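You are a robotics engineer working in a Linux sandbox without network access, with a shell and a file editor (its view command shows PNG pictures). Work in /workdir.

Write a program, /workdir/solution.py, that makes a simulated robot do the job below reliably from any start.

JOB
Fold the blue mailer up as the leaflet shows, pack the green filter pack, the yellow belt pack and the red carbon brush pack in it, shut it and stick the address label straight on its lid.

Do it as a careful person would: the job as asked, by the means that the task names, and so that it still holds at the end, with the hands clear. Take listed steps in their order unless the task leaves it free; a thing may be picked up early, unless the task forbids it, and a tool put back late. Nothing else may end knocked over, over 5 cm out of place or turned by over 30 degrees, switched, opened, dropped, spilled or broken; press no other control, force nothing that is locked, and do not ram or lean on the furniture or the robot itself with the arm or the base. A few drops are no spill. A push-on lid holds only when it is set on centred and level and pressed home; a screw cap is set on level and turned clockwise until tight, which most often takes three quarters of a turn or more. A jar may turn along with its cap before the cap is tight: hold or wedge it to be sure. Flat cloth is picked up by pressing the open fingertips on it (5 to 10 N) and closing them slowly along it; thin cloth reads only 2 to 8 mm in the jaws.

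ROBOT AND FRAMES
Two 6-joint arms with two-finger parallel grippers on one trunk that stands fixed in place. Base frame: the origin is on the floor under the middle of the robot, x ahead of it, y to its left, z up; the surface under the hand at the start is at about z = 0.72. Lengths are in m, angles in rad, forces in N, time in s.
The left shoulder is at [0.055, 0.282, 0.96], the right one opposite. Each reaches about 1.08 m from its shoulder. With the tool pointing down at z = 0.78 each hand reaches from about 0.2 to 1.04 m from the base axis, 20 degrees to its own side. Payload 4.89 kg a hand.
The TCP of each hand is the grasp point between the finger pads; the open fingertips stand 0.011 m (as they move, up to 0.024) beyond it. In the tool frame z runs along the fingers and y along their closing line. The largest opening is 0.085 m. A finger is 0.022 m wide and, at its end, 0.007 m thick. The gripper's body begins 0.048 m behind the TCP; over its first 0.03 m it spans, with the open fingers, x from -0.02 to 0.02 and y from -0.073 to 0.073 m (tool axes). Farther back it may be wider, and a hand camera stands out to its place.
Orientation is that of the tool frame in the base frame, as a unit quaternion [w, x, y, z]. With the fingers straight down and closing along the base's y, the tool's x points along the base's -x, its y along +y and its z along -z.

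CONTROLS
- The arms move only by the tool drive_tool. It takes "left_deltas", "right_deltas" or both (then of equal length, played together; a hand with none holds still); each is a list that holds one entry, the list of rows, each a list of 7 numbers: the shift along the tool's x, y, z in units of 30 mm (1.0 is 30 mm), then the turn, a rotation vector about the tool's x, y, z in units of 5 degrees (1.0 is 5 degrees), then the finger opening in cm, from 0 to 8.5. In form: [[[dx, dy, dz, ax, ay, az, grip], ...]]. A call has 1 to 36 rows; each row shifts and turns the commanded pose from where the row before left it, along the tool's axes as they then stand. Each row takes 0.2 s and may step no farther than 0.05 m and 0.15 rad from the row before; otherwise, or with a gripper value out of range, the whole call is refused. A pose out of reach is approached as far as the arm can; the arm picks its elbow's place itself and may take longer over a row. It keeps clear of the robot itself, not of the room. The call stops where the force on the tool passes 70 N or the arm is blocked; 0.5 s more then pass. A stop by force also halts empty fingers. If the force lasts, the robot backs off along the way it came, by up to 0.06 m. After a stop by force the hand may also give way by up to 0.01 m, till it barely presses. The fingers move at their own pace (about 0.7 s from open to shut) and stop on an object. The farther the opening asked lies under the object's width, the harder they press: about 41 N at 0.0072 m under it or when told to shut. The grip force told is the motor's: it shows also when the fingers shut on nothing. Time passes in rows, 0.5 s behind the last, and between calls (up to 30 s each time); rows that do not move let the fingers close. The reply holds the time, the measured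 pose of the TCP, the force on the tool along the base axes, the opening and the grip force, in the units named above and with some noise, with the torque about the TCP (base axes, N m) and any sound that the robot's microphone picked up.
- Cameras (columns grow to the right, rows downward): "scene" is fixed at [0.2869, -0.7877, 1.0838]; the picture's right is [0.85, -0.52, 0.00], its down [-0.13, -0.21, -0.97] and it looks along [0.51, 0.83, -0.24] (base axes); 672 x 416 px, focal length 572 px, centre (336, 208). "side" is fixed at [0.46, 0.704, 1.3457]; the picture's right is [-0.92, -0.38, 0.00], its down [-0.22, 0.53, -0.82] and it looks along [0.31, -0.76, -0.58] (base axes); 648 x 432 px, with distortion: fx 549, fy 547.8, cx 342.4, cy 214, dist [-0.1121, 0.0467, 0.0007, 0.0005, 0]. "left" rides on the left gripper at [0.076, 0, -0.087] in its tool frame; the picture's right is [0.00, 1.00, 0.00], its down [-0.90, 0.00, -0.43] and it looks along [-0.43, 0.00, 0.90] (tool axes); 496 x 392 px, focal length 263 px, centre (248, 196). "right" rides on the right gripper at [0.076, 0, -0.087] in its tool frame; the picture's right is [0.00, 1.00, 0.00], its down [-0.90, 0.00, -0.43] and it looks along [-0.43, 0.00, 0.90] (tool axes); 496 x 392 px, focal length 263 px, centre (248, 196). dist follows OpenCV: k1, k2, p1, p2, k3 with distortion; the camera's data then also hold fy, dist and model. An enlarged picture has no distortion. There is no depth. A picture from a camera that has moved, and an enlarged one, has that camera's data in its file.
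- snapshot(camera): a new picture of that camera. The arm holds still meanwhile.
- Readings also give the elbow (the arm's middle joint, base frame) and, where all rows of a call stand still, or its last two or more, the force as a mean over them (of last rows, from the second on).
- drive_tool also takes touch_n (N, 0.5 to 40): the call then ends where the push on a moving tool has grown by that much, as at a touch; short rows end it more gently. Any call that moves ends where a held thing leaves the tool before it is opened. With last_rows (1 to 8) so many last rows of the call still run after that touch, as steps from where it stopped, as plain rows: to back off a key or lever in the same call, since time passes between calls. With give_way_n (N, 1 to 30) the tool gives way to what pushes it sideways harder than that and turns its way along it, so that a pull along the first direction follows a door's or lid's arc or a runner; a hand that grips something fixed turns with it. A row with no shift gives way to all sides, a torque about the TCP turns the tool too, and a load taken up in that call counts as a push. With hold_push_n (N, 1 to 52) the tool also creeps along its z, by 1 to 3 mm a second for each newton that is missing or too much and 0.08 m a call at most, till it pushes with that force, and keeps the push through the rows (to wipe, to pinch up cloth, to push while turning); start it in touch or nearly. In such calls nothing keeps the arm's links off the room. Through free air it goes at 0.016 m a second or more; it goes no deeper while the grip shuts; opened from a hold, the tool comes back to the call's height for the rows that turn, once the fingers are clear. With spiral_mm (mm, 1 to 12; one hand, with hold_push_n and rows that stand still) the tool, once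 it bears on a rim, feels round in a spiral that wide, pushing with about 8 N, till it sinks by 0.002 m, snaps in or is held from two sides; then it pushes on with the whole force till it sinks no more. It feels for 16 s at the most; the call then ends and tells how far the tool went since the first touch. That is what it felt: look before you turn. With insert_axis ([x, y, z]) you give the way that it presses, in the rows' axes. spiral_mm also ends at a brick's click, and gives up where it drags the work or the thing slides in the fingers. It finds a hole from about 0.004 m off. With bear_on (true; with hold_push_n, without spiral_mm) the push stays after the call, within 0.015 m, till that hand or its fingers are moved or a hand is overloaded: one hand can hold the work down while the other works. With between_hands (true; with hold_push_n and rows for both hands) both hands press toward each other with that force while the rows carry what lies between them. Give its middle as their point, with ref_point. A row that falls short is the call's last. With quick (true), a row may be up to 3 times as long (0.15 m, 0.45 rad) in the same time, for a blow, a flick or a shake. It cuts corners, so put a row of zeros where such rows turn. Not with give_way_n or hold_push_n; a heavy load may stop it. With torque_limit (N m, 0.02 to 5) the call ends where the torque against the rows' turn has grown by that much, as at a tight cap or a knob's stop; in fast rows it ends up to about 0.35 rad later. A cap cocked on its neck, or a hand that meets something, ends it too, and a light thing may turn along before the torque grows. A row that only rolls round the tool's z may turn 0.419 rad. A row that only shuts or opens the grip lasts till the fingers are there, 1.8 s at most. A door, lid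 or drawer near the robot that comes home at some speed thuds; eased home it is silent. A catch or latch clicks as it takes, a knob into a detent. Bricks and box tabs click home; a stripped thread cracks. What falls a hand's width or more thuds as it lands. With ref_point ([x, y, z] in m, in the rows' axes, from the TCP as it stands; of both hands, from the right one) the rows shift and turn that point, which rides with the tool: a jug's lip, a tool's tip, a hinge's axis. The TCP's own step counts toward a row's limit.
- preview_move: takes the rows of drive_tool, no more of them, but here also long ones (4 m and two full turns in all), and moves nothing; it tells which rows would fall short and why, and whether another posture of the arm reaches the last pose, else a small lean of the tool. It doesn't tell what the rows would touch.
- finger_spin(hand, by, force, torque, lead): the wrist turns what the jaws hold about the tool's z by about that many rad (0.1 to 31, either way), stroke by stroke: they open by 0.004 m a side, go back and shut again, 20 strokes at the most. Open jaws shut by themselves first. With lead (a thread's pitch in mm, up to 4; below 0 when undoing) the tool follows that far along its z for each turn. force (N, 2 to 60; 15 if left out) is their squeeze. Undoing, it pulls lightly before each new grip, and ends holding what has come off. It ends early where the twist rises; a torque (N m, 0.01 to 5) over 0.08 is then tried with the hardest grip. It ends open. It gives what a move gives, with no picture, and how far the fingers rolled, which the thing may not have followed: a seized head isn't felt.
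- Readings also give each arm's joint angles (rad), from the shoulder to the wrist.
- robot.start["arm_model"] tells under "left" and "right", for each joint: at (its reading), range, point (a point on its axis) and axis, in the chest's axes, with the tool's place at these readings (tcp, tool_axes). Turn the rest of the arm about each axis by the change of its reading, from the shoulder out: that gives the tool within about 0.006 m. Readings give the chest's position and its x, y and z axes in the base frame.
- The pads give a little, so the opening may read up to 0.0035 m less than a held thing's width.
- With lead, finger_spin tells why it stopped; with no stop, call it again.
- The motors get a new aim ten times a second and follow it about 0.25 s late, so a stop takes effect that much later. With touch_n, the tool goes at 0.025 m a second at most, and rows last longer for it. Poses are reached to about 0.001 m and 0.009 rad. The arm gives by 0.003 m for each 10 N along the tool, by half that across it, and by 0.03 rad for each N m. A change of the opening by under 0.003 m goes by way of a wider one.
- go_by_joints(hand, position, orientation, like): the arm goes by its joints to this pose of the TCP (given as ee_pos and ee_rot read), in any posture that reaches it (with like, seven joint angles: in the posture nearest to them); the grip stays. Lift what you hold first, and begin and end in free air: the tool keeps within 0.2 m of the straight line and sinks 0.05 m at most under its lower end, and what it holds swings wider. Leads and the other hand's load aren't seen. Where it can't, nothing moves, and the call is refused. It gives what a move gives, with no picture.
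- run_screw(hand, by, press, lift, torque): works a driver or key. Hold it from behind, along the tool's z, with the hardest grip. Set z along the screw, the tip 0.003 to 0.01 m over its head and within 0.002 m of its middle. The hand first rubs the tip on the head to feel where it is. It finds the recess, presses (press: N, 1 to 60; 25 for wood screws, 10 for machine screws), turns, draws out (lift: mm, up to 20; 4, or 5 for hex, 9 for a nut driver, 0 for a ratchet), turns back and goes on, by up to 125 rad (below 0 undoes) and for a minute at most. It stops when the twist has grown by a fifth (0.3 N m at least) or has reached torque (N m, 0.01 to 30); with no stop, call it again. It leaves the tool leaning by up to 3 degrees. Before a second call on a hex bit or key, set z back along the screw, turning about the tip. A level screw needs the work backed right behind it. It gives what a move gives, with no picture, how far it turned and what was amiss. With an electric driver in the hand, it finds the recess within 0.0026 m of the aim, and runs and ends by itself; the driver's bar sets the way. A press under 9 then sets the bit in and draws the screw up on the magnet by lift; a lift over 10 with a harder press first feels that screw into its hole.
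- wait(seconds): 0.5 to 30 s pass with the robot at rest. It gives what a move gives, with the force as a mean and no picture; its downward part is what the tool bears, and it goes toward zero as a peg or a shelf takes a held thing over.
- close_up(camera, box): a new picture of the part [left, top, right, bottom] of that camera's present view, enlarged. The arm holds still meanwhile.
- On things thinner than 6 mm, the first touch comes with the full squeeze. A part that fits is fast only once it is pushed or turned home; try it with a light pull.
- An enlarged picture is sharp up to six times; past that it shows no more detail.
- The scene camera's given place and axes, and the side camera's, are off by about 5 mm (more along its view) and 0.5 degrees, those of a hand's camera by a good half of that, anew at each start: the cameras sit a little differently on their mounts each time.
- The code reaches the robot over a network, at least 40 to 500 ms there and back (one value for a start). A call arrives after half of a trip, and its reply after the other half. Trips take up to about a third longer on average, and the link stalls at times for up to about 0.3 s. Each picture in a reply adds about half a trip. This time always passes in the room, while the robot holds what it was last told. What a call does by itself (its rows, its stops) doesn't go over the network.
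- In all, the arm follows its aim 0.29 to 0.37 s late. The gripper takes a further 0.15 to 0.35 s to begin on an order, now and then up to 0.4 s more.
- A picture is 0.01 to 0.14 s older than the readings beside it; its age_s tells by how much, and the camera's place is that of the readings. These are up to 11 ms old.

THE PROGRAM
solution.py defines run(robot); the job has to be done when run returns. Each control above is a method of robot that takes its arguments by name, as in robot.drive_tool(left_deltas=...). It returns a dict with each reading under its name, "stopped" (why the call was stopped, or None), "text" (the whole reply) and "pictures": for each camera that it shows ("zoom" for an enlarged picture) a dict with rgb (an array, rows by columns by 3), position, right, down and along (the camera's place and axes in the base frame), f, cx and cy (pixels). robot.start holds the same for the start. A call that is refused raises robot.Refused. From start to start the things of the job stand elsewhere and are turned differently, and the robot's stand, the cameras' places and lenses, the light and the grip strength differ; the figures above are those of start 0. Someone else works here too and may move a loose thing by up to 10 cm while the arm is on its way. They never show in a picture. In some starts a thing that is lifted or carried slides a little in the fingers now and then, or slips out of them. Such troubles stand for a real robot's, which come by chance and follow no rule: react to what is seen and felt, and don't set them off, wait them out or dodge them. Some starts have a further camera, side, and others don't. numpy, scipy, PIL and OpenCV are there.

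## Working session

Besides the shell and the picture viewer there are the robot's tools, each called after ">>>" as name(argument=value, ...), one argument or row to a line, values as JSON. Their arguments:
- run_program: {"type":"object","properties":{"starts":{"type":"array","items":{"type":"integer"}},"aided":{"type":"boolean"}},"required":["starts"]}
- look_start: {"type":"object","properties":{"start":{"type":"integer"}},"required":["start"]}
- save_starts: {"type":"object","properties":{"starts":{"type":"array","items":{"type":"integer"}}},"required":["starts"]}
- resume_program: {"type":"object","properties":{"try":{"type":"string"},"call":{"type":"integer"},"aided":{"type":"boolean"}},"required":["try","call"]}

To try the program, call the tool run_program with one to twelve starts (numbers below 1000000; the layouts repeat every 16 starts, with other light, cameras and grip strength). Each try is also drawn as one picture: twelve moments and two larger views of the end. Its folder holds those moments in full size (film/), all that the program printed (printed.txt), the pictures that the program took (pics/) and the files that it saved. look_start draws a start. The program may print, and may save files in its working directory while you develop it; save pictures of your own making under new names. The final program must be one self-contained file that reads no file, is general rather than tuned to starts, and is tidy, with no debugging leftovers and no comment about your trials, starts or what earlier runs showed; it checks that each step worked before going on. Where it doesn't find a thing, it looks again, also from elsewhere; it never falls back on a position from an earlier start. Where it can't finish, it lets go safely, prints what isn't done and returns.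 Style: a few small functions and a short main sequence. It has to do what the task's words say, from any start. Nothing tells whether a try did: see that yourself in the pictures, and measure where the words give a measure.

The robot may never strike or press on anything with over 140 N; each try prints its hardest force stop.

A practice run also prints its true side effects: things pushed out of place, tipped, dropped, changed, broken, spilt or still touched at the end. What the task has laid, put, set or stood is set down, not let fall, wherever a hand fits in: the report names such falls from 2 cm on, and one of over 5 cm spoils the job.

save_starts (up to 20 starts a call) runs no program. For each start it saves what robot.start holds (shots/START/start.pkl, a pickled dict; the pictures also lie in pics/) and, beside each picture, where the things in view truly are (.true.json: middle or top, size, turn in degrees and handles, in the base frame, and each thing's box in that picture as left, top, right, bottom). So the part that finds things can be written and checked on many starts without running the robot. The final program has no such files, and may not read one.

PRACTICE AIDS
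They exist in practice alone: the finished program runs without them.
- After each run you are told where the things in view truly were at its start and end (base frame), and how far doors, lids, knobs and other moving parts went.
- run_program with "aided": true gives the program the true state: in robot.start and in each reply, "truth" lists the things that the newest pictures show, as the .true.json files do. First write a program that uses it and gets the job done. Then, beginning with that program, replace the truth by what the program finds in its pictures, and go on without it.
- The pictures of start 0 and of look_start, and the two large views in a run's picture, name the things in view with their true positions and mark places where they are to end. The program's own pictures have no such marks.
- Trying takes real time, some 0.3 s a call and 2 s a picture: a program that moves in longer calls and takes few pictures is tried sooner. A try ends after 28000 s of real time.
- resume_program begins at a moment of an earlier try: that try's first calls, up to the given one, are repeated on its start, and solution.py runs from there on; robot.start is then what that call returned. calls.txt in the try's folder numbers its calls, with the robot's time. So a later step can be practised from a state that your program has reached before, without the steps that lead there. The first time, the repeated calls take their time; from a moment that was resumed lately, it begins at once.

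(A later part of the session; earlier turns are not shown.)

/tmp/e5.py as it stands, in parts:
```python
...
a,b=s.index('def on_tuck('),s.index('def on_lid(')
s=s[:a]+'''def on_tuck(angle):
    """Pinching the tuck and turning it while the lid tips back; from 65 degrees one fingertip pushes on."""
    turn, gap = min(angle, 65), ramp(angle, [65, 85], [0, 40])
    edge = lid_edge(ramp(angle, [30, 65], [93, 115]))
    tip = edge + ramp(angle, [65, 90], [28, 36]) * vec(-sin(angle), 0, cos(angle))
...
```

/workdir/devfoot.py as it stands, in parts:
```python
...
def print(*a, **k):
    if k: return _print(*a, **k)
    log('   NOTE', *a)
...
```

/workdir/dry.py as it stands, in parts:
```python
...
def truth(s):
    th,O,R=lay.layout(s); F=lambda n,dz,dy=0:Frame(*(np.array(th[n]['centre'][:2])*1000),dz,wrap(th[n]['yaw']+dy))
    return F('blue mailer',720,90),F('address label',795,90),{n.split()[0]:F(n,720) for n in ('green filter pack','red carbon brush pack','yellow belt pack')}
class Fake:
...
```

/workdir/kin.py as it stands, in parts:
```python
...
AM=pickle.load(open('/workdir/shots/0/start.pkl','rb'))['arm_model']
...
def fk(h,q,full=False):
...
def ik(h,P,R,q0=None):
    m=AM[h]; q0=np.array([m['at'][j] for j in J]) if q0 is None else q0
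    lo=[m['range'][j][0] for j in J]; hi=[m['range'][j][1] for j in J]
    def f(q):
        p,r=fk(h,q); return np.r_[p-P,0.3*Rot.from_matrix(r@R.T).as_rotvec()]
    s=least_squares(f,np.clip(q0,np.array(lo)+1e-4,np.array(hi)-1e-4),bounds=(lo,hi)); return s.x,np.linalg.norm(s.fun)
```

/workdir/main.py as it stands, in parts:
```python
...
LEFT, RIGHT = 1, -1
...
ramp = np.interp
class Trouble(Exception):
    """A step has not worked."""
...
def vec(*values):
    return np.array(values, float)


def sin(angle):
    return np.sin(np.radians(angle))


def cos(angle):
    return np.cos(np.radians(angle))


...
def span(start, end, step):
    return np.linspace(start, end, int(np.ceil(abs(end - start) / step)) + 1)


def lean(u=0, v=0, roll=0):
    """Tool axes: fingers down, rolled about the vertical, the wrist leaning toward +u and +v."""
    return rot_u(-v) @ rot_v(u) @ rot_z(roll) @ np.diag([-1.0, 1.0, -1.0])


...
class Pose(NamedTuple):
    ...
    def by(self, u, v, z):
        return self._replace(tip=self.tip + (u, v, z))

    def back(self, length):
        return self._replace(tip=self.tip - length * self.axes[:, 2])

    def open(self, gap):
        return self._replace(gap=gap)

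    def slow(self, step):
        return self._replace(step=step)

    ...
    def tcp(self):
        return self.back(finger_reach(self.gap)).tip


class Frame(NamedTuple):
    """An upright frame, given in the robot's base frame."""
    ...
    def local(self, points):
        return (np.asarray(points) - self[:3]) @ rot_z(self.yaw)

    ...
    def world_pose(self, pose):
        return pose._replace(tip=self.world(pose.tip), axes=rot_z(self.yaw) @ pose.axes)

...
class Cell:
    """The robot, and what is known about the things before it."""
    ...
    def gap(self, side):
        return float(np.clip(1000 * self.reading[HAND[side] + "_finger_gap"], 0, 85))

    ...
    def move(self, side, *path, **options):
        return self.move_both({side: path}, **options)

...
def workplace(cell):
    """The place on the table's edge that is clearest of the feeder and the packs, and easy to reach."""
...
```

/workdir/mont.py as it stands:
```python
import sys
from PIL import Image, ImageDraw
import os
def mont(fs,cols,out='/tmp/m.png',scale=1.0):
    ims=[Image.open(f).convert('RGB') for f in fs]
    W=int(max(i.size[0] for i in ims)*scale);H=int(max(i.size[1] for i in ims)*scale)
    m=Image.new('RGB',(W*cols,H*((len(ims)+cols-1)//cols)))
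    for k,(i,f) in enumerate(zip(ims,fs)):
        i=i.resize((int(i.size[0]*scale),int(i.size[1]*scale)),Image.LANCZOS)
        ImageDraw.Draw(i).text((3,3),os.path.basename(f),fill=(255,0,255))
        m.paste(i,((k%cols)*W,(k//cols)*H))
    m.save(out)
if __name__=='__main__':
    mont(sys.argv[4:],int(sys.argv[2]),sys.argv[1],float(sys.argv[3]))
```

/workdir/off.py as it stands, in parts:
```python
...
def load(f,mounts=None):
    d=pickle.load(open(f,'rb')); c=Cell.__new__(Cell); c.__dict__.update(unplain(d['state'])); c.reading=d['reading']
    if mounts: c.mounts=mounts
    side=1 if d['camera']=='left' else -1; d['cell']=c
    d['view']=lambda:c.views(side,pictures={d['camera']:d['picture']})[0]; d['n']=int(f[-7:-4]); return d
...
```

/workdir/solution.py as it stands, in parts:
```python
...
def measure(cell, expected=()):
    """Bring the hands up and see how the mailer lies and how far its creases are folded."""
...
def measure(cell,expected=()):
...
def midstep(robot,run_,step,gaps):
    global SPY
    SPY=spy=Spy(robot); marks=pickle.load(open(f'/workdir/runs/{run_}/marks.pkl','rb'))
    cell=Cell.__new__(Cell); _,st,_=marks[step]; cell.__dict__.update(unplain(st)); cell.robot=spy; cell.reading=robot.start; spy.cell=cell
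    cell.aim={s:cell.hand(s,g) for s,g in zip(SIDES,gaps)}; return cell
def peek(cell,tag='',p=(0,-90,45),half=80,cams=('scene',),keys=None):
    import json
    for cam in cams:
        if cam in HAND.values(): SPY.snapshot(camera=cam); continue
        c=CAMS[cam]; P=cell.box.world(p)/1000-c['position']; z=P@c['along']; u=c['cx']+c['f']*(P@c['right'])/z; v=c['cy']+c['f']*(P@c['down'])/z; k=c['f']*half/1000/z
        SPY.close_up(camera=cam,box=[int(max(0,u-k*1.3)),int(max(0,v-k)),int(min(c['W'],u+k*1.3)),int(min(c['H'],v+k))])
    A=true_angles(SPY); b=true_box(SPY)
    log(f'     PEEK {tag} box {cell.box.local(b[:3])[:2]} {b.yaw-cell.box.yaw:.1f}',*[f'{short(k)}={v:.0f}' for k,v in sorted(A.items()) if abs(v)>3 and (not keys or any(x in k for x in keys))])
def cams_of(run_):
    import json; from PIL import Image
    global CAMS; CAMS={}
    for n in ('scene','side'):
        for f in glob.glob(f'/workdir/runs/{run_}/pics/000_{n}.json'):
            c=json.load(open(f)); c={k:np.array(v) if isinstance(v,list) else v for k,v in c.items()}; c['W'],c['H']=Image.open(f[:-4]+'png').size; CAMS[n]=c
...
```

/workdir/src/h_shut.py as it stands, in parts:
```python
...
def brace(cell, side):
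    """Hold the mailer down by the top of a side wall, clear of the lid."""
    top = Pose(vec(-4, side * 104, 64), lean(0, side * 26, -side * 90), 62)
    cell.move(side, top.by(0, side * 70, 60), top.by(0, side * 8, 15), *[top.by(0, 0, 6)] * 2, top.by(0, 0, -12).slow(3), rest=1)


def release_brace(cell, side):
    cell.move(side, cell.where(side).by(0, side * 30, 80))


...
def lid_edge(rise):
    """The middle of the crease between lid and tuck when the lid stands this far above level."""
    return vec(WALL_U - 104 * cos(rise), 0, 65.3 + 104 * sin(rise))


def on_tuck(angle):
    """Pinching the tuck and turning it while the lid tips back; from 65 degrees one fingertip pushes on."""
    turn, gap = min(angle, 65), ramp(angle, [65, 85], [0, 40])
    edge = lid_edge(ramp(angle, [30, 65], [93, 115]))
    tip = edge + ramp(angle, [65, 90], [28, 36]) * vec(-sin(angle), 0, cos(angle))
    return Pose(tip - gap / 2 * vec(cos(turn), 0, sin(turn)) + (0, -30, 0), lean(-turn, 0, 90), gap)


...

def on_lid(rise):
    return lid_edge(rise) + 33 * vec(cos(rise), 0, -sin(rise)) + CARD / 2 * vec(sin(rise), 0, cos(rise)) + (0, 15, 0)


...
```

```bash
cd /workdir; cat build.sh devfoot.py extra.py exp.py sm.sh geo.py dry.py kin.py ed.py
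```

```text
# build.sh [LAST [RESUME]] : dev solution.py; main.py is the tidy program. /workdir/extra.py is appended when there
cd /workdir; cat src/*.py > main.py; (cat main.py devfoot.py; echo "LAST=${1:-None}; RESUME=${2:-None}"; cat extra.py 2>/dev/null) > solution.py; python3 -m py_compile solution.py

# ======== development harness (not part of the final program)
import pickle, glob, time, sys, traceback
np.set_printoptions(precision=1, suppress=True, linewidth=200)
LOG = open('log.txt', 'w'); T0 = time.time()
def log(*a): print(*a, file=LOG); LOG.flush()
TRIES = 3
_print = print
def print(*a, **k):
    if k: return _print(*a, **k)
    log('   NOTE', *a)
def short(n): return ''.join(w[0] for w in n.split()).upper()+('g' if 'wing' in n else '')
class Spy:
    def __init__(s, robot):
        s.r = robot; s.start = robot.start; s.Refused = robot.Refused; s.n = 0; s.T = {}; s.cell = None; s.t = 0; s.shots = 0; s.truth(robot.start)
    def truth(s, st):
        for t in st.get('truth') or []: s.T[t['name']] = t; t['n'] = s.n
    def __getattr__(s, name):
        def call(**k):
            out = getattr(s.r, name)(**k); s.n += 1; s.truth(out); c = s.cell
            fr = [f for f in traceback.extract_stack()[:-1] if f.name not in ('move', 'move_both', 'look_from', 'views', '<listcomp>', '<lambda>', '<dictcomp>')]
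            tag = f'{fr[-2].name}>{fr[-1].name}:{fr[-1].lineno}'
            if name == 'snapshot':
                pickle.dump(dict(picture=out['pictures'][k['camera']], reading={a: b for a, b in c.reading.items() if a not in ('pictures', 'truth', 'arm_model')}, truth=out.get('truth'), state=state(c), tag=tag, camera=k['camera']), open(f'snap_{s.n:03d}.pkl', 'wb'))
            if 't' in out:
                old = c.reading; c.reading = out; s.t = out['t']
                extra = [l[:110] for l in out['text'].split('\n') if not l.startswith(('t:', 'left_', 'right_', 'chest', 'left joints', 'right joints', 'stops so far'))]
                f = c.box or Frame(0, 0, 720, 0)
                log(f"#{s.n} t={out['t']:.0f} {tag}", *[f"{HAND[h][0].upper()}{f.local(c.hand(h).tip)} F{rot_z(-f.yaw)@c.force(h)} g{c.gap(h):.1f}" for h in SIDES if HAND[h]+'_deltas' in k or np.linalg.norm(c.force(h)) > 6], *extra)
                c.reading = old
            return out
        return call
    def report(s, what=''):
        c = s.cell; m = s.T.get('blue mailer'); o = f'   == {what} #{s.n} real {time.time()-T0:.0f} box {np.array(c.box) if c.box else None} ' + ' '.join(f'{short(k)}={v:.0f}' for k, v in c.angles.items())
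        if m and c.box:
            o += f"\n      TRUE off {c.box.local(np.array(m['centre'])*1000)-(0,0,1.5)} yaw {wrap(m['yaw']+90-c.box.yaw):.1f} tilt {m['tilt']} " + ' '.join(sorted(f"{short(n[12:])}={t['now']:.0f}" for n, t in s.T.items() if 'now' in t and s.n-t['n'] < 2 and abs(t['now']) > 2.5))
        log(o)
def state(c): return pickle.loads(pickle.dumps({k: plain(v) for k, v in c.__dict__.items() if k not in ('robot', 'reading', 'move')}))
def plain(v):
    if isinstance(v, (Frame, Pose)): return (type(v).__name__, tuple(v))
    if isinstance(v, dict): return {k: plain(x) for k, x in v.items()}
    return v
def unplain(v):
    if isinstance(v, tuple) and len(v) == 2 and isinstance(v[0], str) and v[0] in ('Frame', 'Pose'): return globals()[v[0]](*v[1])
    if isinstance(v, dict): return {k: unplain(x) for k, x in v.items()}
    return v
def run(robot):
    global SPY
    SPY = spy = Spy(robot); marks = {}; first = 0
    if RESUME:
        marks = pickle.load(open(f'/workdir/runs/{RESUME[0]}/marks.pkl', 'rb')); first = RESUME[1]
        cell = Cell.__new__(Cell); spy.n, st, cell.reading = marks[first]; cell.__dict__.update(unplain(st)); cell.robot = spy
    else: cell = Cell(spy)
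    spy.cell = cell
    for i, (name, step, expected) in list(enumerate(JOB))[first:LAST]:
        marks[i] = (spy.n, state(cell), {a: b for a, b in cell.reading.items() if a not in ('pictures', 'truth', 'arm_model')}); pickle.dump(marks, open('marks.pkl', 'wb'))
        log(f'STEP {i} {name} (call {spy.n})')
        try:
            if not any(attempt(cell, step, expected) for _ in range(TRIES)): raise Trouble('gave up')
        except Exception:
            log('FAILED', traceback.format_exc()[-900:]); spy.report('failed'); spy.snapshot(camera='left'); spy.snapshot(camera='right'); spy.report('failed'); _print('failed at', i, name); return
        log(f'   real {time.time()-T0:.0f}')
    marks[LAST or len(JOB)] = (spy.n, state(cell), {a: b for a, b in cell.reading.items() if a not in ('pictures', 'truth', 'arm_model')}); pickle.dump(marks, open('marks.pkl', 'wb'))
    extra(cell, spy)
def extra(cell, spy): pass
def true_angles(spy):
    T={n[12:].replace(' wall top',' top').replace(' wall','').replace('lid wing','wing').replace(' flap',''): t for n,t in spy.T.items() if 'now' in t and spy.n-t['n']<2}
    A={k:t['now'] for k,t in T.items()}; b=true_box(spy)
    def el(k,sg):
        a=rot_z(-b.yaw)@T[k]['axis']*(1 if 'left' in k else -1)*sg; return np.degrees(np.arctan2(a[2],a[0]*sg))
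    for k in T:
        for w,sg in (('front',-1),('back',1)):
            if w+' ear' in k and w not in A: A[w]=el(k,sg)
    for k in T:
        if 'wing' in k and 'lid' not in A and 'back' in A: A['lid']=wrap(el(k,1)-A['back'])
    return A
def true_box(spy):
    m=spy.T['blue mailer']; ys=[]
    for n,t in spy.T.items():
        if 'outer wall' in n and spy.n-t['n']<2: sg=1 if 'left' in n else -1; ys.append(np.degrees(np.arctan2(sg*t['axis'][1],sg*t['axis'][0])))
    return Frame(m['centre'][0]*1000,m['centre'][1]*1000,720,np.mean(ys+[wrap(m['yaw']+90)]))
_measure=measure; _fit=fit_mailer; MATCH=[]
def fit_mailer(*a): r=_fit(*a); MATCH.append(round(r[2],2)); return r
def measure(cell,expected=()):
    before=cell.box; MATCH.clear(); spy=SPY
    try: _measure(cell,expected)
    except Trouble: log('   measure FAILED',MATCH); raise
    m=MATCH[-1]
    if len(MATCH)>1: log('   NOTE matches',MATCH)
    o=f'   measure {m:.2f} moved {before.local(cell.box[:3])[:2]} {cell.box.yaw-before.yaw:.1f} z {cell.box.z:.1f} '
    if spy.T:
        b=true_box(spy); A=true_angles(spy); e=cell.box.local(b[:3]); o+=f'ERR {e[:2]} {b.yaw-cell.box.yaw:.1f} '+' '.join(f"{short(k)}={v:.0f}/{A.get(k,-99):.0f}" for k,v in cell.angles.items() if k in expected or k in ('front','back') or abs(v-A.get(k,v))>8)
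        o+=' | '+' '.join(f'{short(k)}={v:.0f}' for k,v in A.items() if k not in cell.angles and abs(v)>3)
        if OVERRIDE:
            if np.hypot(*e[:2])>3 or abs(b.yaw-cell.box.yaw)>1.5: cell.box=b._replace(z=cell.box.z); o+=' OVERRIDE'
            cell.angles.update({k:v for k,v in A.items() if k in cell.angles or abs(v)>3})
    else: o+=' '.join(f"{short(k)}={v:.0f}" for k,v in cell.angles.items() if k in expected or k in ('front','back'))
    log(o); return m
OVERRIDE=False
def midstep(robot,run_,step,gaps):
    global SPY
    SPY=spy=Spy(robot); marks=pickle.load(open(f'/workdir/runs/{run_}/marks.pkl','rb'))
    cell=Cell.__new__(Cell); _,st,_=marks[step]; cell.__dict__.update(unplain(st)); cell.robot=spy; cell.reading=robot.start; spy.cell=cell
    cell.aim={s:cell.hand(s,g) for s,g in zip(SIDES,gaps)}; return cell
def peek(cell,tag='',p=(0,-90,45),half=80,cams=('scene',),keys=None):
    import json
    for cam in cams:
        if cam in HAND.values(): SPY.snapshot(camera=cam); continue
        c=CAMS[cam]; P=cell.box.world(p)/1000-c['position']; z=P@c['along']; u=c['cx']+c['f']*(P@c['right'])/z; v=c['cy']+c['f']*(P@c['down'])/z; k=c['f']*half/1000/z
        SPY.close_up(camera=cam,box=[int(max(0,u-k*1.3)),int(max(0,v-k)),int(min(c['W'],u+k*1.3)),int(min(c['H'],v+k))])
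    A=true_angles(SPY); b=true_box(SPY)
    log(f'     PEEK {tag} box {cell.box.local(b[:3])[:2]} {b.yaw-cell.box.yaw:.1f}',*[f'{short(k)}={v:.0f}' for k,v in sorted(A.items()) if abs(v)>3 and (not keys or any(x in k for x in keys))])
def cams_of(run_):
    import json; from PIL import Image
    global CAMS; CAMS={}
    for n in ('scene','side'):
        for f in glob.glob(f'/workdir/runs/{run_}/pics/000_{n}.json'):
            c=json.load(open(f)); c={k:np.array(v) if isinstance(v,list) else v for k,v in c.items()}; c['W'],c['H']=Image.open(f[:-4]+'png').size; CAMS[n]=c
def run(robot):
    R='059_start14'; cell=midstep(robot,R,12,(85,85)); cams_of(R)
    P=lambda t:peek(cell,t,cams=('scene',),p=(30,0,120),half=110,keys=('lid','tuck','wing','back'))
    mv=cell.move
    def move(side,*a,**k):
        r=mv(side,*a,**k)
        if side==RIGHT: P('')
        return r
    cell.move=move
    fold_tuck(cell); measure(cell,{'tuck':68,'lid':0}); shut_lid(cell); measure(cell,{'lid':90})
# sm.sh run [from-step]: short summary of a batch
for R in /workdir/runs/$1_*; do echo == $(basename $R); sed -n "/STEP ${2:-0} /,\$p" $R/log.txt | grep -E "STEP|measure |FAILED|Trouble|Error|heard|stopped|NOTE|leant|reach" | grep -vE "place_pack.*as much as|^#[^;]*[0-9] stopped in row [0-9]+ \(\w+ hand\): the held thing left the tool;[^;]*$" | sed -E 's/^STEP ([0-9]+) .*/S\1/; s/   measure / /; s/ z 7[12][0-9.]+//; s/ +/ /g' | cut -c1-${W:-230} | awk '/^S[0-9]/{printf "%s",$0; next}{print}'; done
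import numpy as np, cv2
from scipy.spatial.transform import Rotation as Rot
np.set_printoptions(precision=1,suppress=True,linewidth=170)
def S(a): return np.sin(np.radians(a))
def C(a): return np.cos(np.radians(a))
def rx(d): return np.array([[1,0,0],[0,C(d),-S(d)],[0,S(d),C(d)]])
def ry(d): return np.array([[C(d),0,S(d)],[0,1,0],[-S(d),0,C(d)]])
def rz(d): return np.array([[C(d),-S(d),0],[S(d),C(d),0],[0,0,1]])
DOWN=np.diag([-1.,1.,-1.]); Z=np.array([0,0,1.])
def lean(lu,lv,roll=0): return rx(-lv)@ry(lu)@rz(roll)@DOWN
def span(a,b,st): return np.linspace(a,b,int(np.ceil(abs(b-a)/st))+1)
def rect(u0,u1,v0,v1): return [(u0,v0),(u1,v0),(u1,v1),(u0,v1)]
EAR=[(57.3,95.7),(57.3,141),(61,144.7),(99,144.7),(113.5,120),(114.7,95.7)]
WING=[(120,87.5),(126,105),(137,120),(163,142.5),(194.5,142.5),(214,87.5)]
TUCK=[(221.5,-83),(261,-83),(274,-78),(279,-65),(279,65),(274,78),(261,83),(221.5,83)]
PANELS={'base':(None,0,0,rect(-53.7,53.7,-98.5,98.5)),'front':('base',0,-53.7,rect(-116.7,-53.7,-95.7,95.7)),'back':('base',0,53.7,rect(53.7,117.5,-95.7,95.7)),
 'lid':('back',0,117.5,rect(117.5,221.5,-87.5,87.5)),'tuck':('lid',0,221.5,TUCK)}
for s,n in((1,'L'),(-1,'R')):
    m=lambda P,su=1:[(su*u,s*v) for u,v in P]
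    PANELS.update({n+'fe':('front',1,s*95.7,m(EAR,-1)),n+'be':('back',1,s*95.7,m(EAR)),n+'wing':('lid',1,s*87.5,m(WING)),
     n+'out':('base',1,s*98.5,m(rect(-55.3,55.3,98.5,162.2))),n+'top':(n+'out',1,s*162.2,m(rect(-51,51,162.2,168.8))),n+'in':(n+'top',1,s*168.8,m(rect(-48.3,48.3,168.8,230.5)))})
def frames(A):
    F={}
    for n,(par,ax,at,_) in PANELS.items():
        if par is None: F[n]=(np.eye(3),np.array([0,0,1.5])); continue
        a=A.get(n,0)*np.sign(at); R=ry(-a) if ax==0 else rx(a); p=np.eye(3)[ax]*at
        F[n]=(F[par][0]@R,F[par][0]@(p-R@p)+F[par][1])
    return F
def place(A,n,u,v,t=0):
    R,o=frames(A)[n]; return R@np.array([u,v,t],float)+o
def _samples(P,st=5):
    P=np.array(P,float); E=np.vstack([a+np.linspace(0,1,int(np.linalg.norm(b-a)/2.5)+1,endpoint=False)[:,None]*(b-a) for a,b in zip(P,np.roll(P,-1,0))])
    G=np.array([(u,v) for u in np.arange(P[:,0].min(),P[:,0].max(),st) for v in np.arange(P[:,1].min(),P[:,1].max(),st) if cv2.pointPolygonTest(P.astype('f4'),(u,v),False)>0])
    X=np.vstack([E,G]); return np.c_[X,np.zeros(len(X))]
SAMP={n:_samples(p[3]) for n,p in PANELS.items()}
def cloud(A,names=None):
    F=frames(A); return {n:SAMP[n]@F[n][0].T+F[n][1] for n in (names or PANELS)}
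def tipl(g): return np.interp(g,[0,20,40,60,85],[23.8,23.8,22.4,19,10.7])
def _box(x,y,h,x0,x1,y0,y1,h0,h1):
    d=np.stack([np.maximum(x0-x,x-x1),np.maximum(y0-y,y-y1),np.maximum(h0-h,h-h1)])
    return np.sqrt((np.maximum(d,0)**2).sum(0))+np.minimum(d.max(0),0)
def sdf(P,tip,R,g=0):
    """distances of points to (fingers, rest of the hand); g in mm"""
    Q=(P-tip)@R; x,y,h=Q[:,0],np.abs(Q[:,1]),-Q[:,2]; H=h+23.8-tipl(g); k=g/2
    fin=np.minimum(_box(x,y,h,-11,11,k,k+6.5,0,38),_box(x,y,h,-11,11,k,k+12,7,40))
    out=np.interp(h,[38,45,80,105,118],[12+k,33+.42*g,62+.13*g,55,38])
    link=_box(x,(y-out)*0.8,h,-19.5,19.5,-999,0,40,110); link=np.maximum(link,np.minimum(k-y,72-H)) if g>0 else link
    body=_box(0*x,np.hypot(x,y),H,-1,1,-99,38,112,215)*1.0; r=np.hypot(x,y)
    body=np.hypot(np.maximum(r-np.where(H>166,42,38),0),np.maximum(np.maximum(112-H,H-315),0))+np.minimum(np.maximum(r-38,112-H),0)*(H<315)
    rest=np.minimum.reduce([link,body,_box(x,y,H,62,100,-20,20,100,140),_box(x,y,H,30,80,-12,12,125,148),_box(x,y,H,-55,-31,-18,18,101,142)])
    return fin,rest
def hull(tip,R,g=0):
    k=g/2; dh=23.8-tipl(g)
    P=[(x,s*y,h) for s in(1,-1) for x,y,h in[(a*11,k+6.5,0) for a in(1,-1)]+[(a*11,k+12,7) for a in(1,-1)]+[(a*19.5,33+.42*g,45) for a in(1,-1)]+[(a*19.5,62+.13*g,80) for a in(1,-1)]
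       +[(100,20,100-dh),(100,20,140-dh),(62,20,100-dh),(-55,18,101-dh),(-55,18,142-dh)]]+[(42*C(a),42*S(a),h-dh) for a in range(0,360,30) for h in(112,215,310)]
    return tip+(np.array(P,float)*[1,1,-1])@R.T
def clear(A,tip,R,g=0,touch=(),extra=None,cl=None):
    """least clearance (mm), with what; fingers may touch the panels in `touch`"""
    best=(99,'')
    for n,P in (cl or cloud(A)).items():
        f,r=sdf(P,tip,R,g); best=min(best,(r.min()-1.5,n))
        if n not in touch: best=min(best,(f.min()-1.5,n+'/f'))
    return min(best,(hull(tip,R,g)[8 if g<0 else 0:,2][[4,5,6,7,8,9,10,11,12]+list(range(17,62))].min(),'table'))
CORNERS=np.array([(x,y*s,-z) for x in(-11,11) for s in(-1,1) for y,z in((6.5,0),(12,7))],float)
def poke(p,n,R,along=None):
    P=CORNERS@R.T; k=P@n; c=(np.exp(k)@P)/np.exp(k).sum()
    return p-n*k.max()-(0 if along is None else along*(c@along))
def children(n):
    out=[n]
    for k,p in PANELS.items():
        if p[0] in out: out.append(k)
    return out
def dense(path,st=4):
    out=[]
    for (p,R,g),(q,Q,k) in zip(path,path[1:]):
        rv=Rot.from_matrix(R.T@Q).as_rotvec(); n=int(max(1,np.linalg.norm(np.array(q)-p)/st,np.linalg.norm(rv)/0.05))
        out+=[(np.array(p)+(np.array(q)-p)*t,R@Rot.from_rotvec(rv*t).as_matrix(),g+(k-g)*t) for t in np.linspace(0,1,n,endpoint=False)]
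    return out+[path[-1]]
def sim(path,A,hinges=(),touch=(),every=4,ignore=(),lim={},rest=None):
    """quasi-static: fingers push the first hinge that is under its limit"""
    A=dict(A); rep=[]; worst=(99,''); env=0
    for i,(p,R,g) in enumerate(dense(path)):
        dist=lambda:min(sdf(P,p,R,g)[0].min() for P in cloud(A,touch).values())-1.5
        if touch:
            k=0
            while dist()<0 and k<40:
                h=[x for x in hinges if A.get(x,0)<lim.get(x,180)]
                if not h: break
                A[h[0]]=A.get(h[0],0)+0.5; k+=1
            gap=dist()
        else: gap=0
        c=clear(A,p,R,g,(*touch,*ignore)); worst=min(worst,c); H=hull(p,R,g); low=H[H[:,2]<90]
        if len(low): env=max(env,np.abs(low[:,1]).max())
        if i%every==0: rep.append('/'.join(f'{A.get(h,0):.0f}' for h in hinges)+(f'~{gap:.0f}' if abs(gap)>1.2 else '')+f':{c[0]:.0f}{c[1] if c[0]<12 else ""}')
    print(*rep,'\n  => worst',f'{worst[0]:.1f}',worst[1],'end',{h:A.get(h,0) for h in hinges},f'envelope {env:.0f}'); return A
"""offline: planner + reach/joint check with the true layouts"""
import sys, pickle, numpy as np
exec(open('/workdir/main.py').read())
import kin, lay
np.set_printoptions(precision=0, suppress=True, linewidth=200)
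import json, glob
def truth(s):
    th,O,R=lay.layout(s); F=lambda n,dz,dy=0:Frame(*(np.array(th[n]['centre'][:2])*1000),dz,wrap(th[n]['yaw']+dy))
    return F('blue mailer',720,90),F('address label',795,90),{n.split()[0]:F(n,720) for n in ('green filter pack','red carbon brush pack','yellow belt pack')}
class Fake:
    Refused=Exception
    def __init__(s,n):
        s.start=pickle.load(open(f'/workdir/shots/{n}/start.pkl','rb')); s.st=dict(s.start); s.st['text']=''; s.rows=0; s.issues={}
        s.q={h:np.array(s.st[h+'_joint angles'])[kin.J] for h in ('left','right')}; s.step=''; s.near={}
    def drive_tool(s,**k):
        for h in ('left','right'):
            if h+'_deltas' not in k: continue
            p=np.array(s.st[h+'_ee_pos']); R=Rotation.from_quat(np.roll(s.st[h+'_ee_rot'],-1)).as_matrix(); rows=k[h+'_deltas'][0]
            for i,r in enumerate(rows):
                assert np.linalg.norm(r[:3])*30<=50 and np.linalg.norm(r[3:6])*5<=8.59 and 0<=r[6]<=8.5,r
                p=p+R@np.array(r[:3])*.03; R=R@Rotation.from_rotvec(np.radians(np.array(r[3:6])*5)).as_matrix()
                if i%3==2 or i==len(rows)-1:
                    q,e=kin.ik(h,p,R,s.q[h]); m=kin.AM[h]['range']; s.q[h]=q
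                    mar=[min(q[a]-m[j][0],m[j][1]-q[a]) for a,j in enumerate(kin.J)]
                    if e>0.002 and len(sys.argv)==2: print(s.step,h,p*1000,R[:,2]*100,round(e*1000))
                    if e>0.002: s.issues[s.step,h[0],f'j{np.argmin(mar)}']=max(round(e*1000),s.issues.get((s.step,h[0],f'j{np.argmin(mar)}'),0))
                    elif abs(np.sin(q[4]))<0.25: s.issues[s.step,h[0],'sing']=min(round(abs(np.degrees(np.arcsin(np.sin(q[4]))))),s.issues.get((s.step,h[0],'sing'),99))
            s.st[h+'_ee_pos']=p; s.st[h+'_ee_rot']=np.roll(Rotation.from_matrix(R).as_quat(),1); g=r[6]*10
            s.st[h+'_finger_gap']=(g+9 if g in(41,27,33) else max(g,2))/1000
        s.rows+=len(rows)+3; s.st['stopped']=None; return dict(s.st)
def go(n,full=True):
    global calibrate,measure,find_pack,find_label,rake
    f=Fake(n); c=Cell(f); c.box,c.label,c.packs=truth(n); packs=dict(c.packs); label=c.label
    tabs=pickle.load(open('/workdir/tables.pkl','rb')); c.table=Frame(*tabs[n]); Cell.views=lambda s,*a,**k:[]
    def measure(cell,e=None): look_round(cell,0,cell.box); cell.angles.update(e or {}); cell.box=cell.box._replace(z=720)
    calibrate=lambda *a:0; find_pack=lambda v,col,z,a:c.packs[col] or packs[col]; find_label=lambda *a:label
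    g=workplace(c); way=glide(c.box,g,10)
    feeder=c.label.world([(u,v,0) for u in span(-35,107,15) for v in span(-60,60,15)]); P=np.vstack([p.world(flat_face(*PACKS[k][:2])) for k,p in c.packs.items()])
    o=f'{n} goal {np.array(g)[[0,1,3]]} shift {c.table.local(g[:3])[:2]-c.table.local(c.box[:3])[:2]} turn {g.yaw-c.box.yaw:.0f} clear {np.array([min(clearance(x,BLANK,feeder) for x in way),clearance(g,ELBOWROOM,feeder),min(clearance(x,BLANK,P) for x in way),clearance(g,BLANK,P)])}'
    if full:
        for w in (0,1,2): f.step=0; look_round(c,w,c.box._replace(yaw=c.table.yaw))
        for i,(name,step,e) in list(enumerate(JOB))[1:]: f.step=i; step(c); e is None or measure(c,e)
        o+=f' t={f.rows*.2:.0f} raked {[k for k in packs if np.hypot(*np.subtract(packs[k][:2],c.packs[k][:2]))>5]} '+' '.join(f'{a}{b}-{d}:{v}' for (a,b,d),v in f.issues.items())
    return o
if __name__=='__main__':
    from multiprocessing import Pool
    print(*Pool(2).map(go,[int(a) for a in sys.argv[1:]] or range(16)),sep='\n')
import numpy as np, pickle
from scipy.spatial.transform import Rotation as Rot
from scipy.optimize import least_squares
AM=pickle.load(open('/workdir/shots/0/start.pkl','rb'))['arm_model']
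J=[0,1,3,4,5,6]
def fk(h,q,full=False):
    m=AM[h]; R=np.eye(3); t=np.zeros(3); pts=[]
    for k,j in enumerate(J):
        a=np.array(m['axis'][j]); a/=np.linalg.norm(a); p=np.array(m['point'][j])
        pts.append(R@p+t+[0,0,.96])
        Rj=Rot.from_rotvec(a*(q[k]-m['at'][j])).as_matrix()
        t=R@(p-Rj@p)+t; R=R@Rj
    P=R@np.array(m['tcp'])+t+[0,0,.96]; Rt=R@np.array(m['tool_axes']).T
    return (P,Rt,pts) if full else (P,Rt)
def ik(h,P,R,q0=None):
    m=AM[h]; q0=np.array([m['at'][j] for j in J]) if q0 is None else q0
    lo=[m['range'][j][0] for j in J]; hi=[m['range'][j][1] for j in J]
    def f(q):
        p,r=fk(h,q); return np.r_[p-P,0.3*Rot.from_matrix(r@R.T).as_rotvec()]
    s=least_squares(f,np.clip(q0,np.array(lo)+1e-4,np.array(hi)-1e-4),bounds=(lo,hi)); return s.x,np.linalg.norm(s.fun)
def sub(p,a,b,n=1):
    p=p if '.' in p else __import__('glob').glob(f'/workdir/src/{p}_*.py')[0]
    s=open(p).read(); assert a in s,(p,a); assert n==0 or s.count(a)==n,(p,a,s.count(a)); open(p,'w').write(s.replace(a,b))
```

```bash
cd /workdir
python3 - <<'E'
from ed import sub
s=open('src/h_shut.py').read()
a=s.index('def on_tuck'); b=s.index('def on_lid')
new='''def on_tuck(rise, slant):
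    """Pinching the tuck, which slants forward from the vertical, with the lid at this rise."""
    return Pose(lid_edge(rise) + (4, -45, 0) + 28 * vec(-sin(slant), 0, cos(slant)), lean(-slant, 0, 90))


def fold_tuck(cell):
    """Turn the tuck forward, and tip the lid back to fold it far over."""
    rise = 180 - cell.angles["back"] - cell.angles.get("lid", 0)
    slant = np.clip(cell.angles.get("tuck", 0) + 90 - rise, -10, 70)
    grip, free = on_tuck(rise, slant), on_tuck(100, 60)
    brace(cell, LEFT)
    cell.move(RIGHT, grip.back(60).by(-70, -140, 0).open(60), grip.back(60).open(60),
              *map(grip.open, (60, 40, 25, 15, 8, 0, 0)), rest=2)
    if not 0.8 < cell.gap(RIGHT) < 6:
        raise Trouble("the tuck is not in the fingers")
    cell.move(RIGHT, *[on_tuck(ramp(t, [0, 0.5, 1], [rise, 112, 152]), ramp(t, [0, 0.7], [slant, 72])) for t in span(0, 1, 0.035)], rest=8)
    cell.move(RIGHT, *[on_tuck(angle, ramp(angle, [80, 100], [60, 72])) for angle in span(152, 75, 5)], *[on_tuck(angle, 60) for angle in span(75, 100, 5)], rest=1)
    cell.move(RIGHT, *map(free.open, (10, 20, 30, 30)), free.back(50).open(30).slow(15), free.back(50).by(-30, -60, 60).open(30))
    release_brace(cell, LEFT)


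'''
open('src/h_shut.py','w').write(s[:a]+new+s[b:])
E
./build.sh
cat > t_house.py <<'E'
import sys,pickle,numpy as np
exec(open('/workdir/dry.py').read().split("if __name__")[0])
for n in range(16):
    f=Fake(n); c=Cell(f); c.box,c.label,c.packs=truth(n); c.table=Frame(*pickle.load(open('tables.pkl','rb'))[n]); b=workplace(c)
    q=f.q['right']; o=''
    for r,s in [(92,0),(100,30),(112,52),(128,72),(152,72),(100,72),(75,60)]:
        p=b.world_pose(on_tuck(r,s)); q,e=kin.ik('right',p.tcp()/1000,p.axes,q); pts=b.local(np.array(kin.fk('right',q,True)[2])*1000)
        m=kin.AM['right']['range']; mar=min(min(q[a]-m[j][0],m[j][1]-q[a]) for a,j in enumerate(kin.J))
        if r==152: o+=f'{n} yaw {b.yaw:.0f} e{e*1000:.0f} margin {np.degrees(mar):.0f} q5 {np.degrees(q[4]):.0f} elbow {pts[2]} w1 {pts[3]} w2 {pts[4]} w3 {pts[5]} label {b.local(c.label[:3])}'
    print(o)
E
python3 t_house.py
```

```text
0 yaw -5 e0 margin 49 q5 121 elbow [-245. -268.  460.] w1 [ -92. -172.  112.] w2 [-160.  -64.  112.] w3 [-35. -45. 174.] label [ 185. -289.   75.]
1 yaw 4 e0 margin 51 q5 105 elbow [-312. -229.  451.] w1 [-126. -176.  110.] w2 [-161.  -54.  110.] w3 [-35. -45. 174.] label [ 207. -229.   75.]
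2 yaw 0 e0 margin 48 q5 118 elbow [-303. -291.  423.] w1 [ -97. -173.  111.] w2 [-160.  -62.  111.] w3 [-35. -45. 174.] label [ 138. -367.   75.]
3 yaw -0 e0 margin 51 q5 116 elbow [-265. -257.  458.] w1 [-102. -174.  111.] w2 [-161.  -61.  111.] w3 [-35. -45. 174.] label [ 262. -284.   75.]
4 yaw 0 e0 margin 44 q5 110 elbow [-253. -229.  473.] w1 [-114. -175.  110.] w2 [-161.  -57.  110.] w3 [-35. -45. 174.] label [ 280. -322.   75.]
5 yaw 0 e0 margin 46 q5 111 elbow [-259. -233.  470.] w1 [-114. -175.  110.] w2 [-161.  -57.  111.] w3 [-35. -45. 174.] label [ 204. -315.   75.]
6 yaw -4 e0 margin 50 q5 120 elbow [-246. -265.  461.] w1 [ -94. -172.  111.] w2 [-160.  -64.  111.] w3 [-35. -45. 174.] label [ 229. -265.   75.]
7 yaw -0 e0 margin 43 q5 127 elbow [-247. -303.  441.] w1 [ -80. -168.  113.] w2 [-160.  -69.  113.] w3 [-35. -45. 174.] label [  95. -365.   75.]
8 yaw 0 e0 margin 48 q5 110 elbow [-333. -262.  424.] w1 [-114. -175.  110.] w2 [-161.  -57.  111.] w3 [-35. -45. 174.] label [ 264. -244.   75.]
9 yaw 0 e0 margin 50 q5 108 elbow [-295. -234.  456.] w1 [-120. -176.  110.] w2 [-161.  -55.  110.] w3 [-35. -45. 174.] label [ 209. -331.   75.]
10 yaw 0 e0 margin 51 q5 112 elbow [-298. -254.  446.] w1 [-111. -175.  111.] w2 [-161.  -58.  111.] w3 [-35. -45. 174.] label [ 305. -306.   75.]
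11 yaw 40 e0 margin 41 q5 58 elbow [-325.  -67.  487.] w1 [-231. -130.  112.] w2 [-160.  -25.  112.] w3 [-35. -45. 174.] label [ 127. -364.   75.]
12 yaw 40 e0 margin 33 q5 48 elbow [-277.  -78.  504.] w1 [-249. -106.  114.] w2 [-160.  -16.  114.] w3 [-35. -45. 174.] label [ 223. -227.   75.]
13 yaw -1 e0 margin 50 q5 110 elbow [-285. -241.  458.] w1 [-115. -175.  110.] w2 [-161.  -57.  110.] w3 [-35. -45. 174.] label [ 212. -233.   75.]
14 yaw -5 e0 margin 39 q5 131 elbow [-254. -342.  412.] w1 [ -71. -165.  114.] w2 [-160.  -74.  114.] w3 [-35. -45. 174.] label [ 160. -341.   75.]
15 yaw -5 e0 margin 49 q5 111 elbow [-275. -243.  460.] w1 [-112. -175.  111.] w2 [-161.  -58.  111.] w3 [-35. -45. 174.] label [ 185. -292.   75.]
```

```bash
cd /workdir; cat > exp.py <<'E'
def run(robot):
    R='059_start14'; cell=midstep(robot,R,12,(85,85)); cams_of(R)
    P=lambda t:peek(cell,t,cams=('scene',),p=(40,0,110),half=120,keys=('lid','tuck','wing','back'))
    mv=cell.move
    def move(side,*a,**k):
        r=mv(side,*a,**k)
        if side==RIGHT: P('')
        return r
    cell.move=move
    fold_tuck(cell); measure(cell,{'tuck':70,'lid':0})
E
./build.sh; cat exp.py >> solution.py
```

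```text
(no output)
```

>>> resume_program(
  try="059_start14",
  call=187,
  aided=true,
)

```text
start 14: the program ran to its end; ended at 564 s after 15 calls; force stops 0; side effects: none; picture: runs/065_start14/film.png
truly, at the start (base frame, m): blue mailer middle [0.732, 0.098, 0.721], turned -74.0 degrees; green filter pack middle [0.871, 0.426, 0.729], turned 87.0 degrees; blue mailer inside top [0.736, 0.099, 0.723], turned -74.0 degrees; yellow belt pack middle [0.669, 0.439, 0.728], turned -99.0 degrees; red carbon brush pack middle [0.819, 0.322, 0.729], turned 169.0 degrees; address label middle [0.771, -0.206, 0.795], turned -113.0 degrees; blue mailer right front ear middle [0.683, -0.038, 0.721], turned to -0.0 degrees (shut 90.0, open 0.0); blue mailer front wall middle [0.65, 0.076, 0.721], turned to 0.0 degrees (shut 90.0, open 0.0); blue mailer right outer wall middle [0.767, -0.027, 0.721], turned to -0.0 degrees (shut 90.0, open 0.0); blue mailer right wall top middle [0.776, -0.06, 0.721], turned to 0.0 degrees (shut 90.0, open 0.0); blue mailer right inner wall middle [0.786, -0.093, 0.721], turned to 0.0 degrees (shut 90.0, open 0.0); blue mailer left inner wall middle [0.678, 0.29, 0.721], turned to 0.0 degrees (shut 90.0, open 0.0); label feeder middle [0.815, -0.225, 0.757], turned -113.0 degrees; blue mailer left wall top middle [0.688, 0.257, 0.721], turned to 0.0 degrees (shut 90.0, open 0.0); blue mailer left front ear middle [0.62, 0.19, 0.721], turned to -0.0 degrees (shut 90.0, open 0.0); blue mailer left outer wall middle [0.697, 0.224, 0.721], turned to -0.0 degrees (shut 90.0, open 0.0)
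truly, at the end (base frame, m): blue mailer middle [0.649, 0.159, 0.721], turned -96.0 degrees; green filter pack middle [0.655, 0.163, 0.732], turned -6.0 degrees; blue mailer inside top [0.653, 0.159, 0.723], turned -96.0 degrees; yellow belt pack middle [0.646, 0.1, 0.731], turned 173.0 degrees; red carbon brush pack middle [0.658, 0.221, 0.732], turned 174.0 degrees; address label middle [0.771, -0.206, 0.795], turned -113.0 degrees; blue mailer right lid wing middle [0.674, 0.071, 0.838], turned to 94.4 degrees (shut 90.0, open 0.0); blue mailer left lid wing middle [0.692, 0.242, 0.838], turned to 91.1 degrees (shut 90.0, open 0.0); blue mailer tuck flap middle [0.685, 0.155, 0.901], turned to 65.9 degrees (shut 90.0, open 0.0); blue mailer right wall top middle [0.639, 0.065, 0.785], turned to 88.9 degrees (shut 90.0, open 0.0); blue mailer left wall top middle [0.659, 0.254, 0.785], turned to 90.2 degrees (shut 90.0, open 0.0); blue mailer right outer wall middle [0.639, 0.061, 0.753], turned to 89.6 degrees (shut 90.0, open 0.0); blue mailer left front ear middle [0.63, 0.257, 0.752], turned to 89.5 degrees (shut 90.0, open 0.0); blue mailer left outer wall middle [0.66, 0.257, 0.753], turned to 89.6 degrees (shut 90.0, open 0.0); blue mailer right inner wall middle [0.639, 0.068, 0.754], turned to 90.5 degrees (shut 90.0, open 0.0); blue mailer left inner wall middle [0.659, 0.25, 0.754], turned to 89.2 degrees (shut 90.0, open 0.0)
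truly, parts that move: blue mailer right front ear turns from 90 (shut) to 0 (open) degrees: -0 at the start, -0 to -0 on the way, -0 at the end; blue mailer front wall turns from 90 (shut) to 0 (open) degrees: 0 at the start, 0 to 90.1 on the way, 90.1 at the end; blue mailer right outer wall turns from 90 (shut) to 0 (open) degrees: -0 at the start, -0 to 89.6 on the way, 89.6 at the end; blue mailer right wall top turns from 90 (shut) to 0 (open) degrees: 0 at the start, 0 to 89 on the way, 88.9 at the end; blue mailer right inner wall turns from 90 (shut) to 0 (open) degrees: 0 at the start, 0 to 90.5 on the way, 90.5 at the end; blue mailer left inner wall turns from 90 (shut) to 0 (open) degrees: 0 at the start, 0 to 89.2 on the way, 89.2 at the end; blue mailer left wall top turns from 90 (shut) to 0 (open) degrees: 0 at the start, 0 to 90.2 on the way, 90.2 at the end; blue mailer left front ear turns from 90 (shut) to 0 (open) degrees: -0 at the start, -0 to 89.5 on the way, 89.5 at the end
```

```bash
cd /workdir; cut -c1-220 runs/065_start14/log.txt; python3 mont.py /tmp/m.png 3 0.6 runs/065_start14/pics/*zoom*.png; ls runs/065_start14/pics | head -30
```

```text
#1 t=527 fold_tuck>brace:1005 L[ -3.1 105.4  62.4] F[-3.7  0.9 24.4] g63.7
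#2 t=534 run>fold_tuck:1045 L[ -2.8 105.5  62.4] F[-2.7 -1.7 24.3] g63.7 R[ 55.4 -44.9 197.1] F[-1.   0.5  0.2] g2.9
     PEEK  box [0.3 0.3] -0.2 B=91 LBE=90 LWg=91 RWg=94
#4 t=542 run>fold_tuck:1049 L[ -2.2 105.3  62. ] F[-0.6 -0.2 23.3] g63.4 R[122.9 -44.9 128.4] F[4.2 3.3 7.3] g3.2
#5 t=544 run>fold_tuck:1049 L[ -2.2 105.3  62. ] F[-0.5 -0.4 23. ] g63.4 R[122.8 -45.1 128.2] F[3.7 3.3 6.5] g2.9
     PEEK  box [ 1.4 -0.6] 0.6 B=84 LBE=89 LWg=91 L=-52 RWg=94 T=131
#7 t=550 run>fold_tuck:1050 L[ -2.  105.7  61.8] F[-0.9  0.4 23.6] g63.3 R[ 50.8 -45.2 181.4] F[-0.1 -1.7  0.1] g2.9
     PEEK  box [ 1.4 -0.6] 0.6 B=90 LBE=90 LWg=91 L=-11 RWg=94 T=71
#9 t=555 run>fold_tuck:1051 L[ -2.  105.6  61.8] F[-1.6  0.6 22.1] g63.3 R[ -20.2 -100.9  266. ] F[ 0.3 -0.1  0.6] g30.3
     PEEK  box [ 1.4 -0.6] 0.6 B=90 LBE=90 LWg=91 L=-5 T=66
#11 t=557 fold_tuck>release_brace:1009 L[ -2.4 117.2  77.3] F[ 1.4  1.  -1.1] g61.5 stopped in row 2 (left hand): the held thing left the tool; the commanded pose is now the measured one
#12 t=559 fold_tuck>release_brace:1009 L[ -4.8 132.  132.2] F[-0.2  0.2  0. ] g61.5
#13 t=563 measure>look_round:539 L[-41.1 183.4 256.1] F[ 0.1 -0.4 -0.3] g85.0 R[ -38.6 -180.5  255.4] F[ 0.9 -0.4  0.3] g85.0
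   measure 0.84 moved [ 1.5 -0.2] 0.7 z 719.5 ERR [-0.1 -0.4] -0.2 F=107/90 B=90/-99 T=53/66 L=-5/-99 | 
230_right.json
230_right.png
233_zoom.json
233_zoom.png
236_zoom.json
236_zoom.png
239_zoom.json
239_zoom.png
241_zoom.json
241_zoom.png
245_left.json
245_left.png
246_right.json
246_right.png
```

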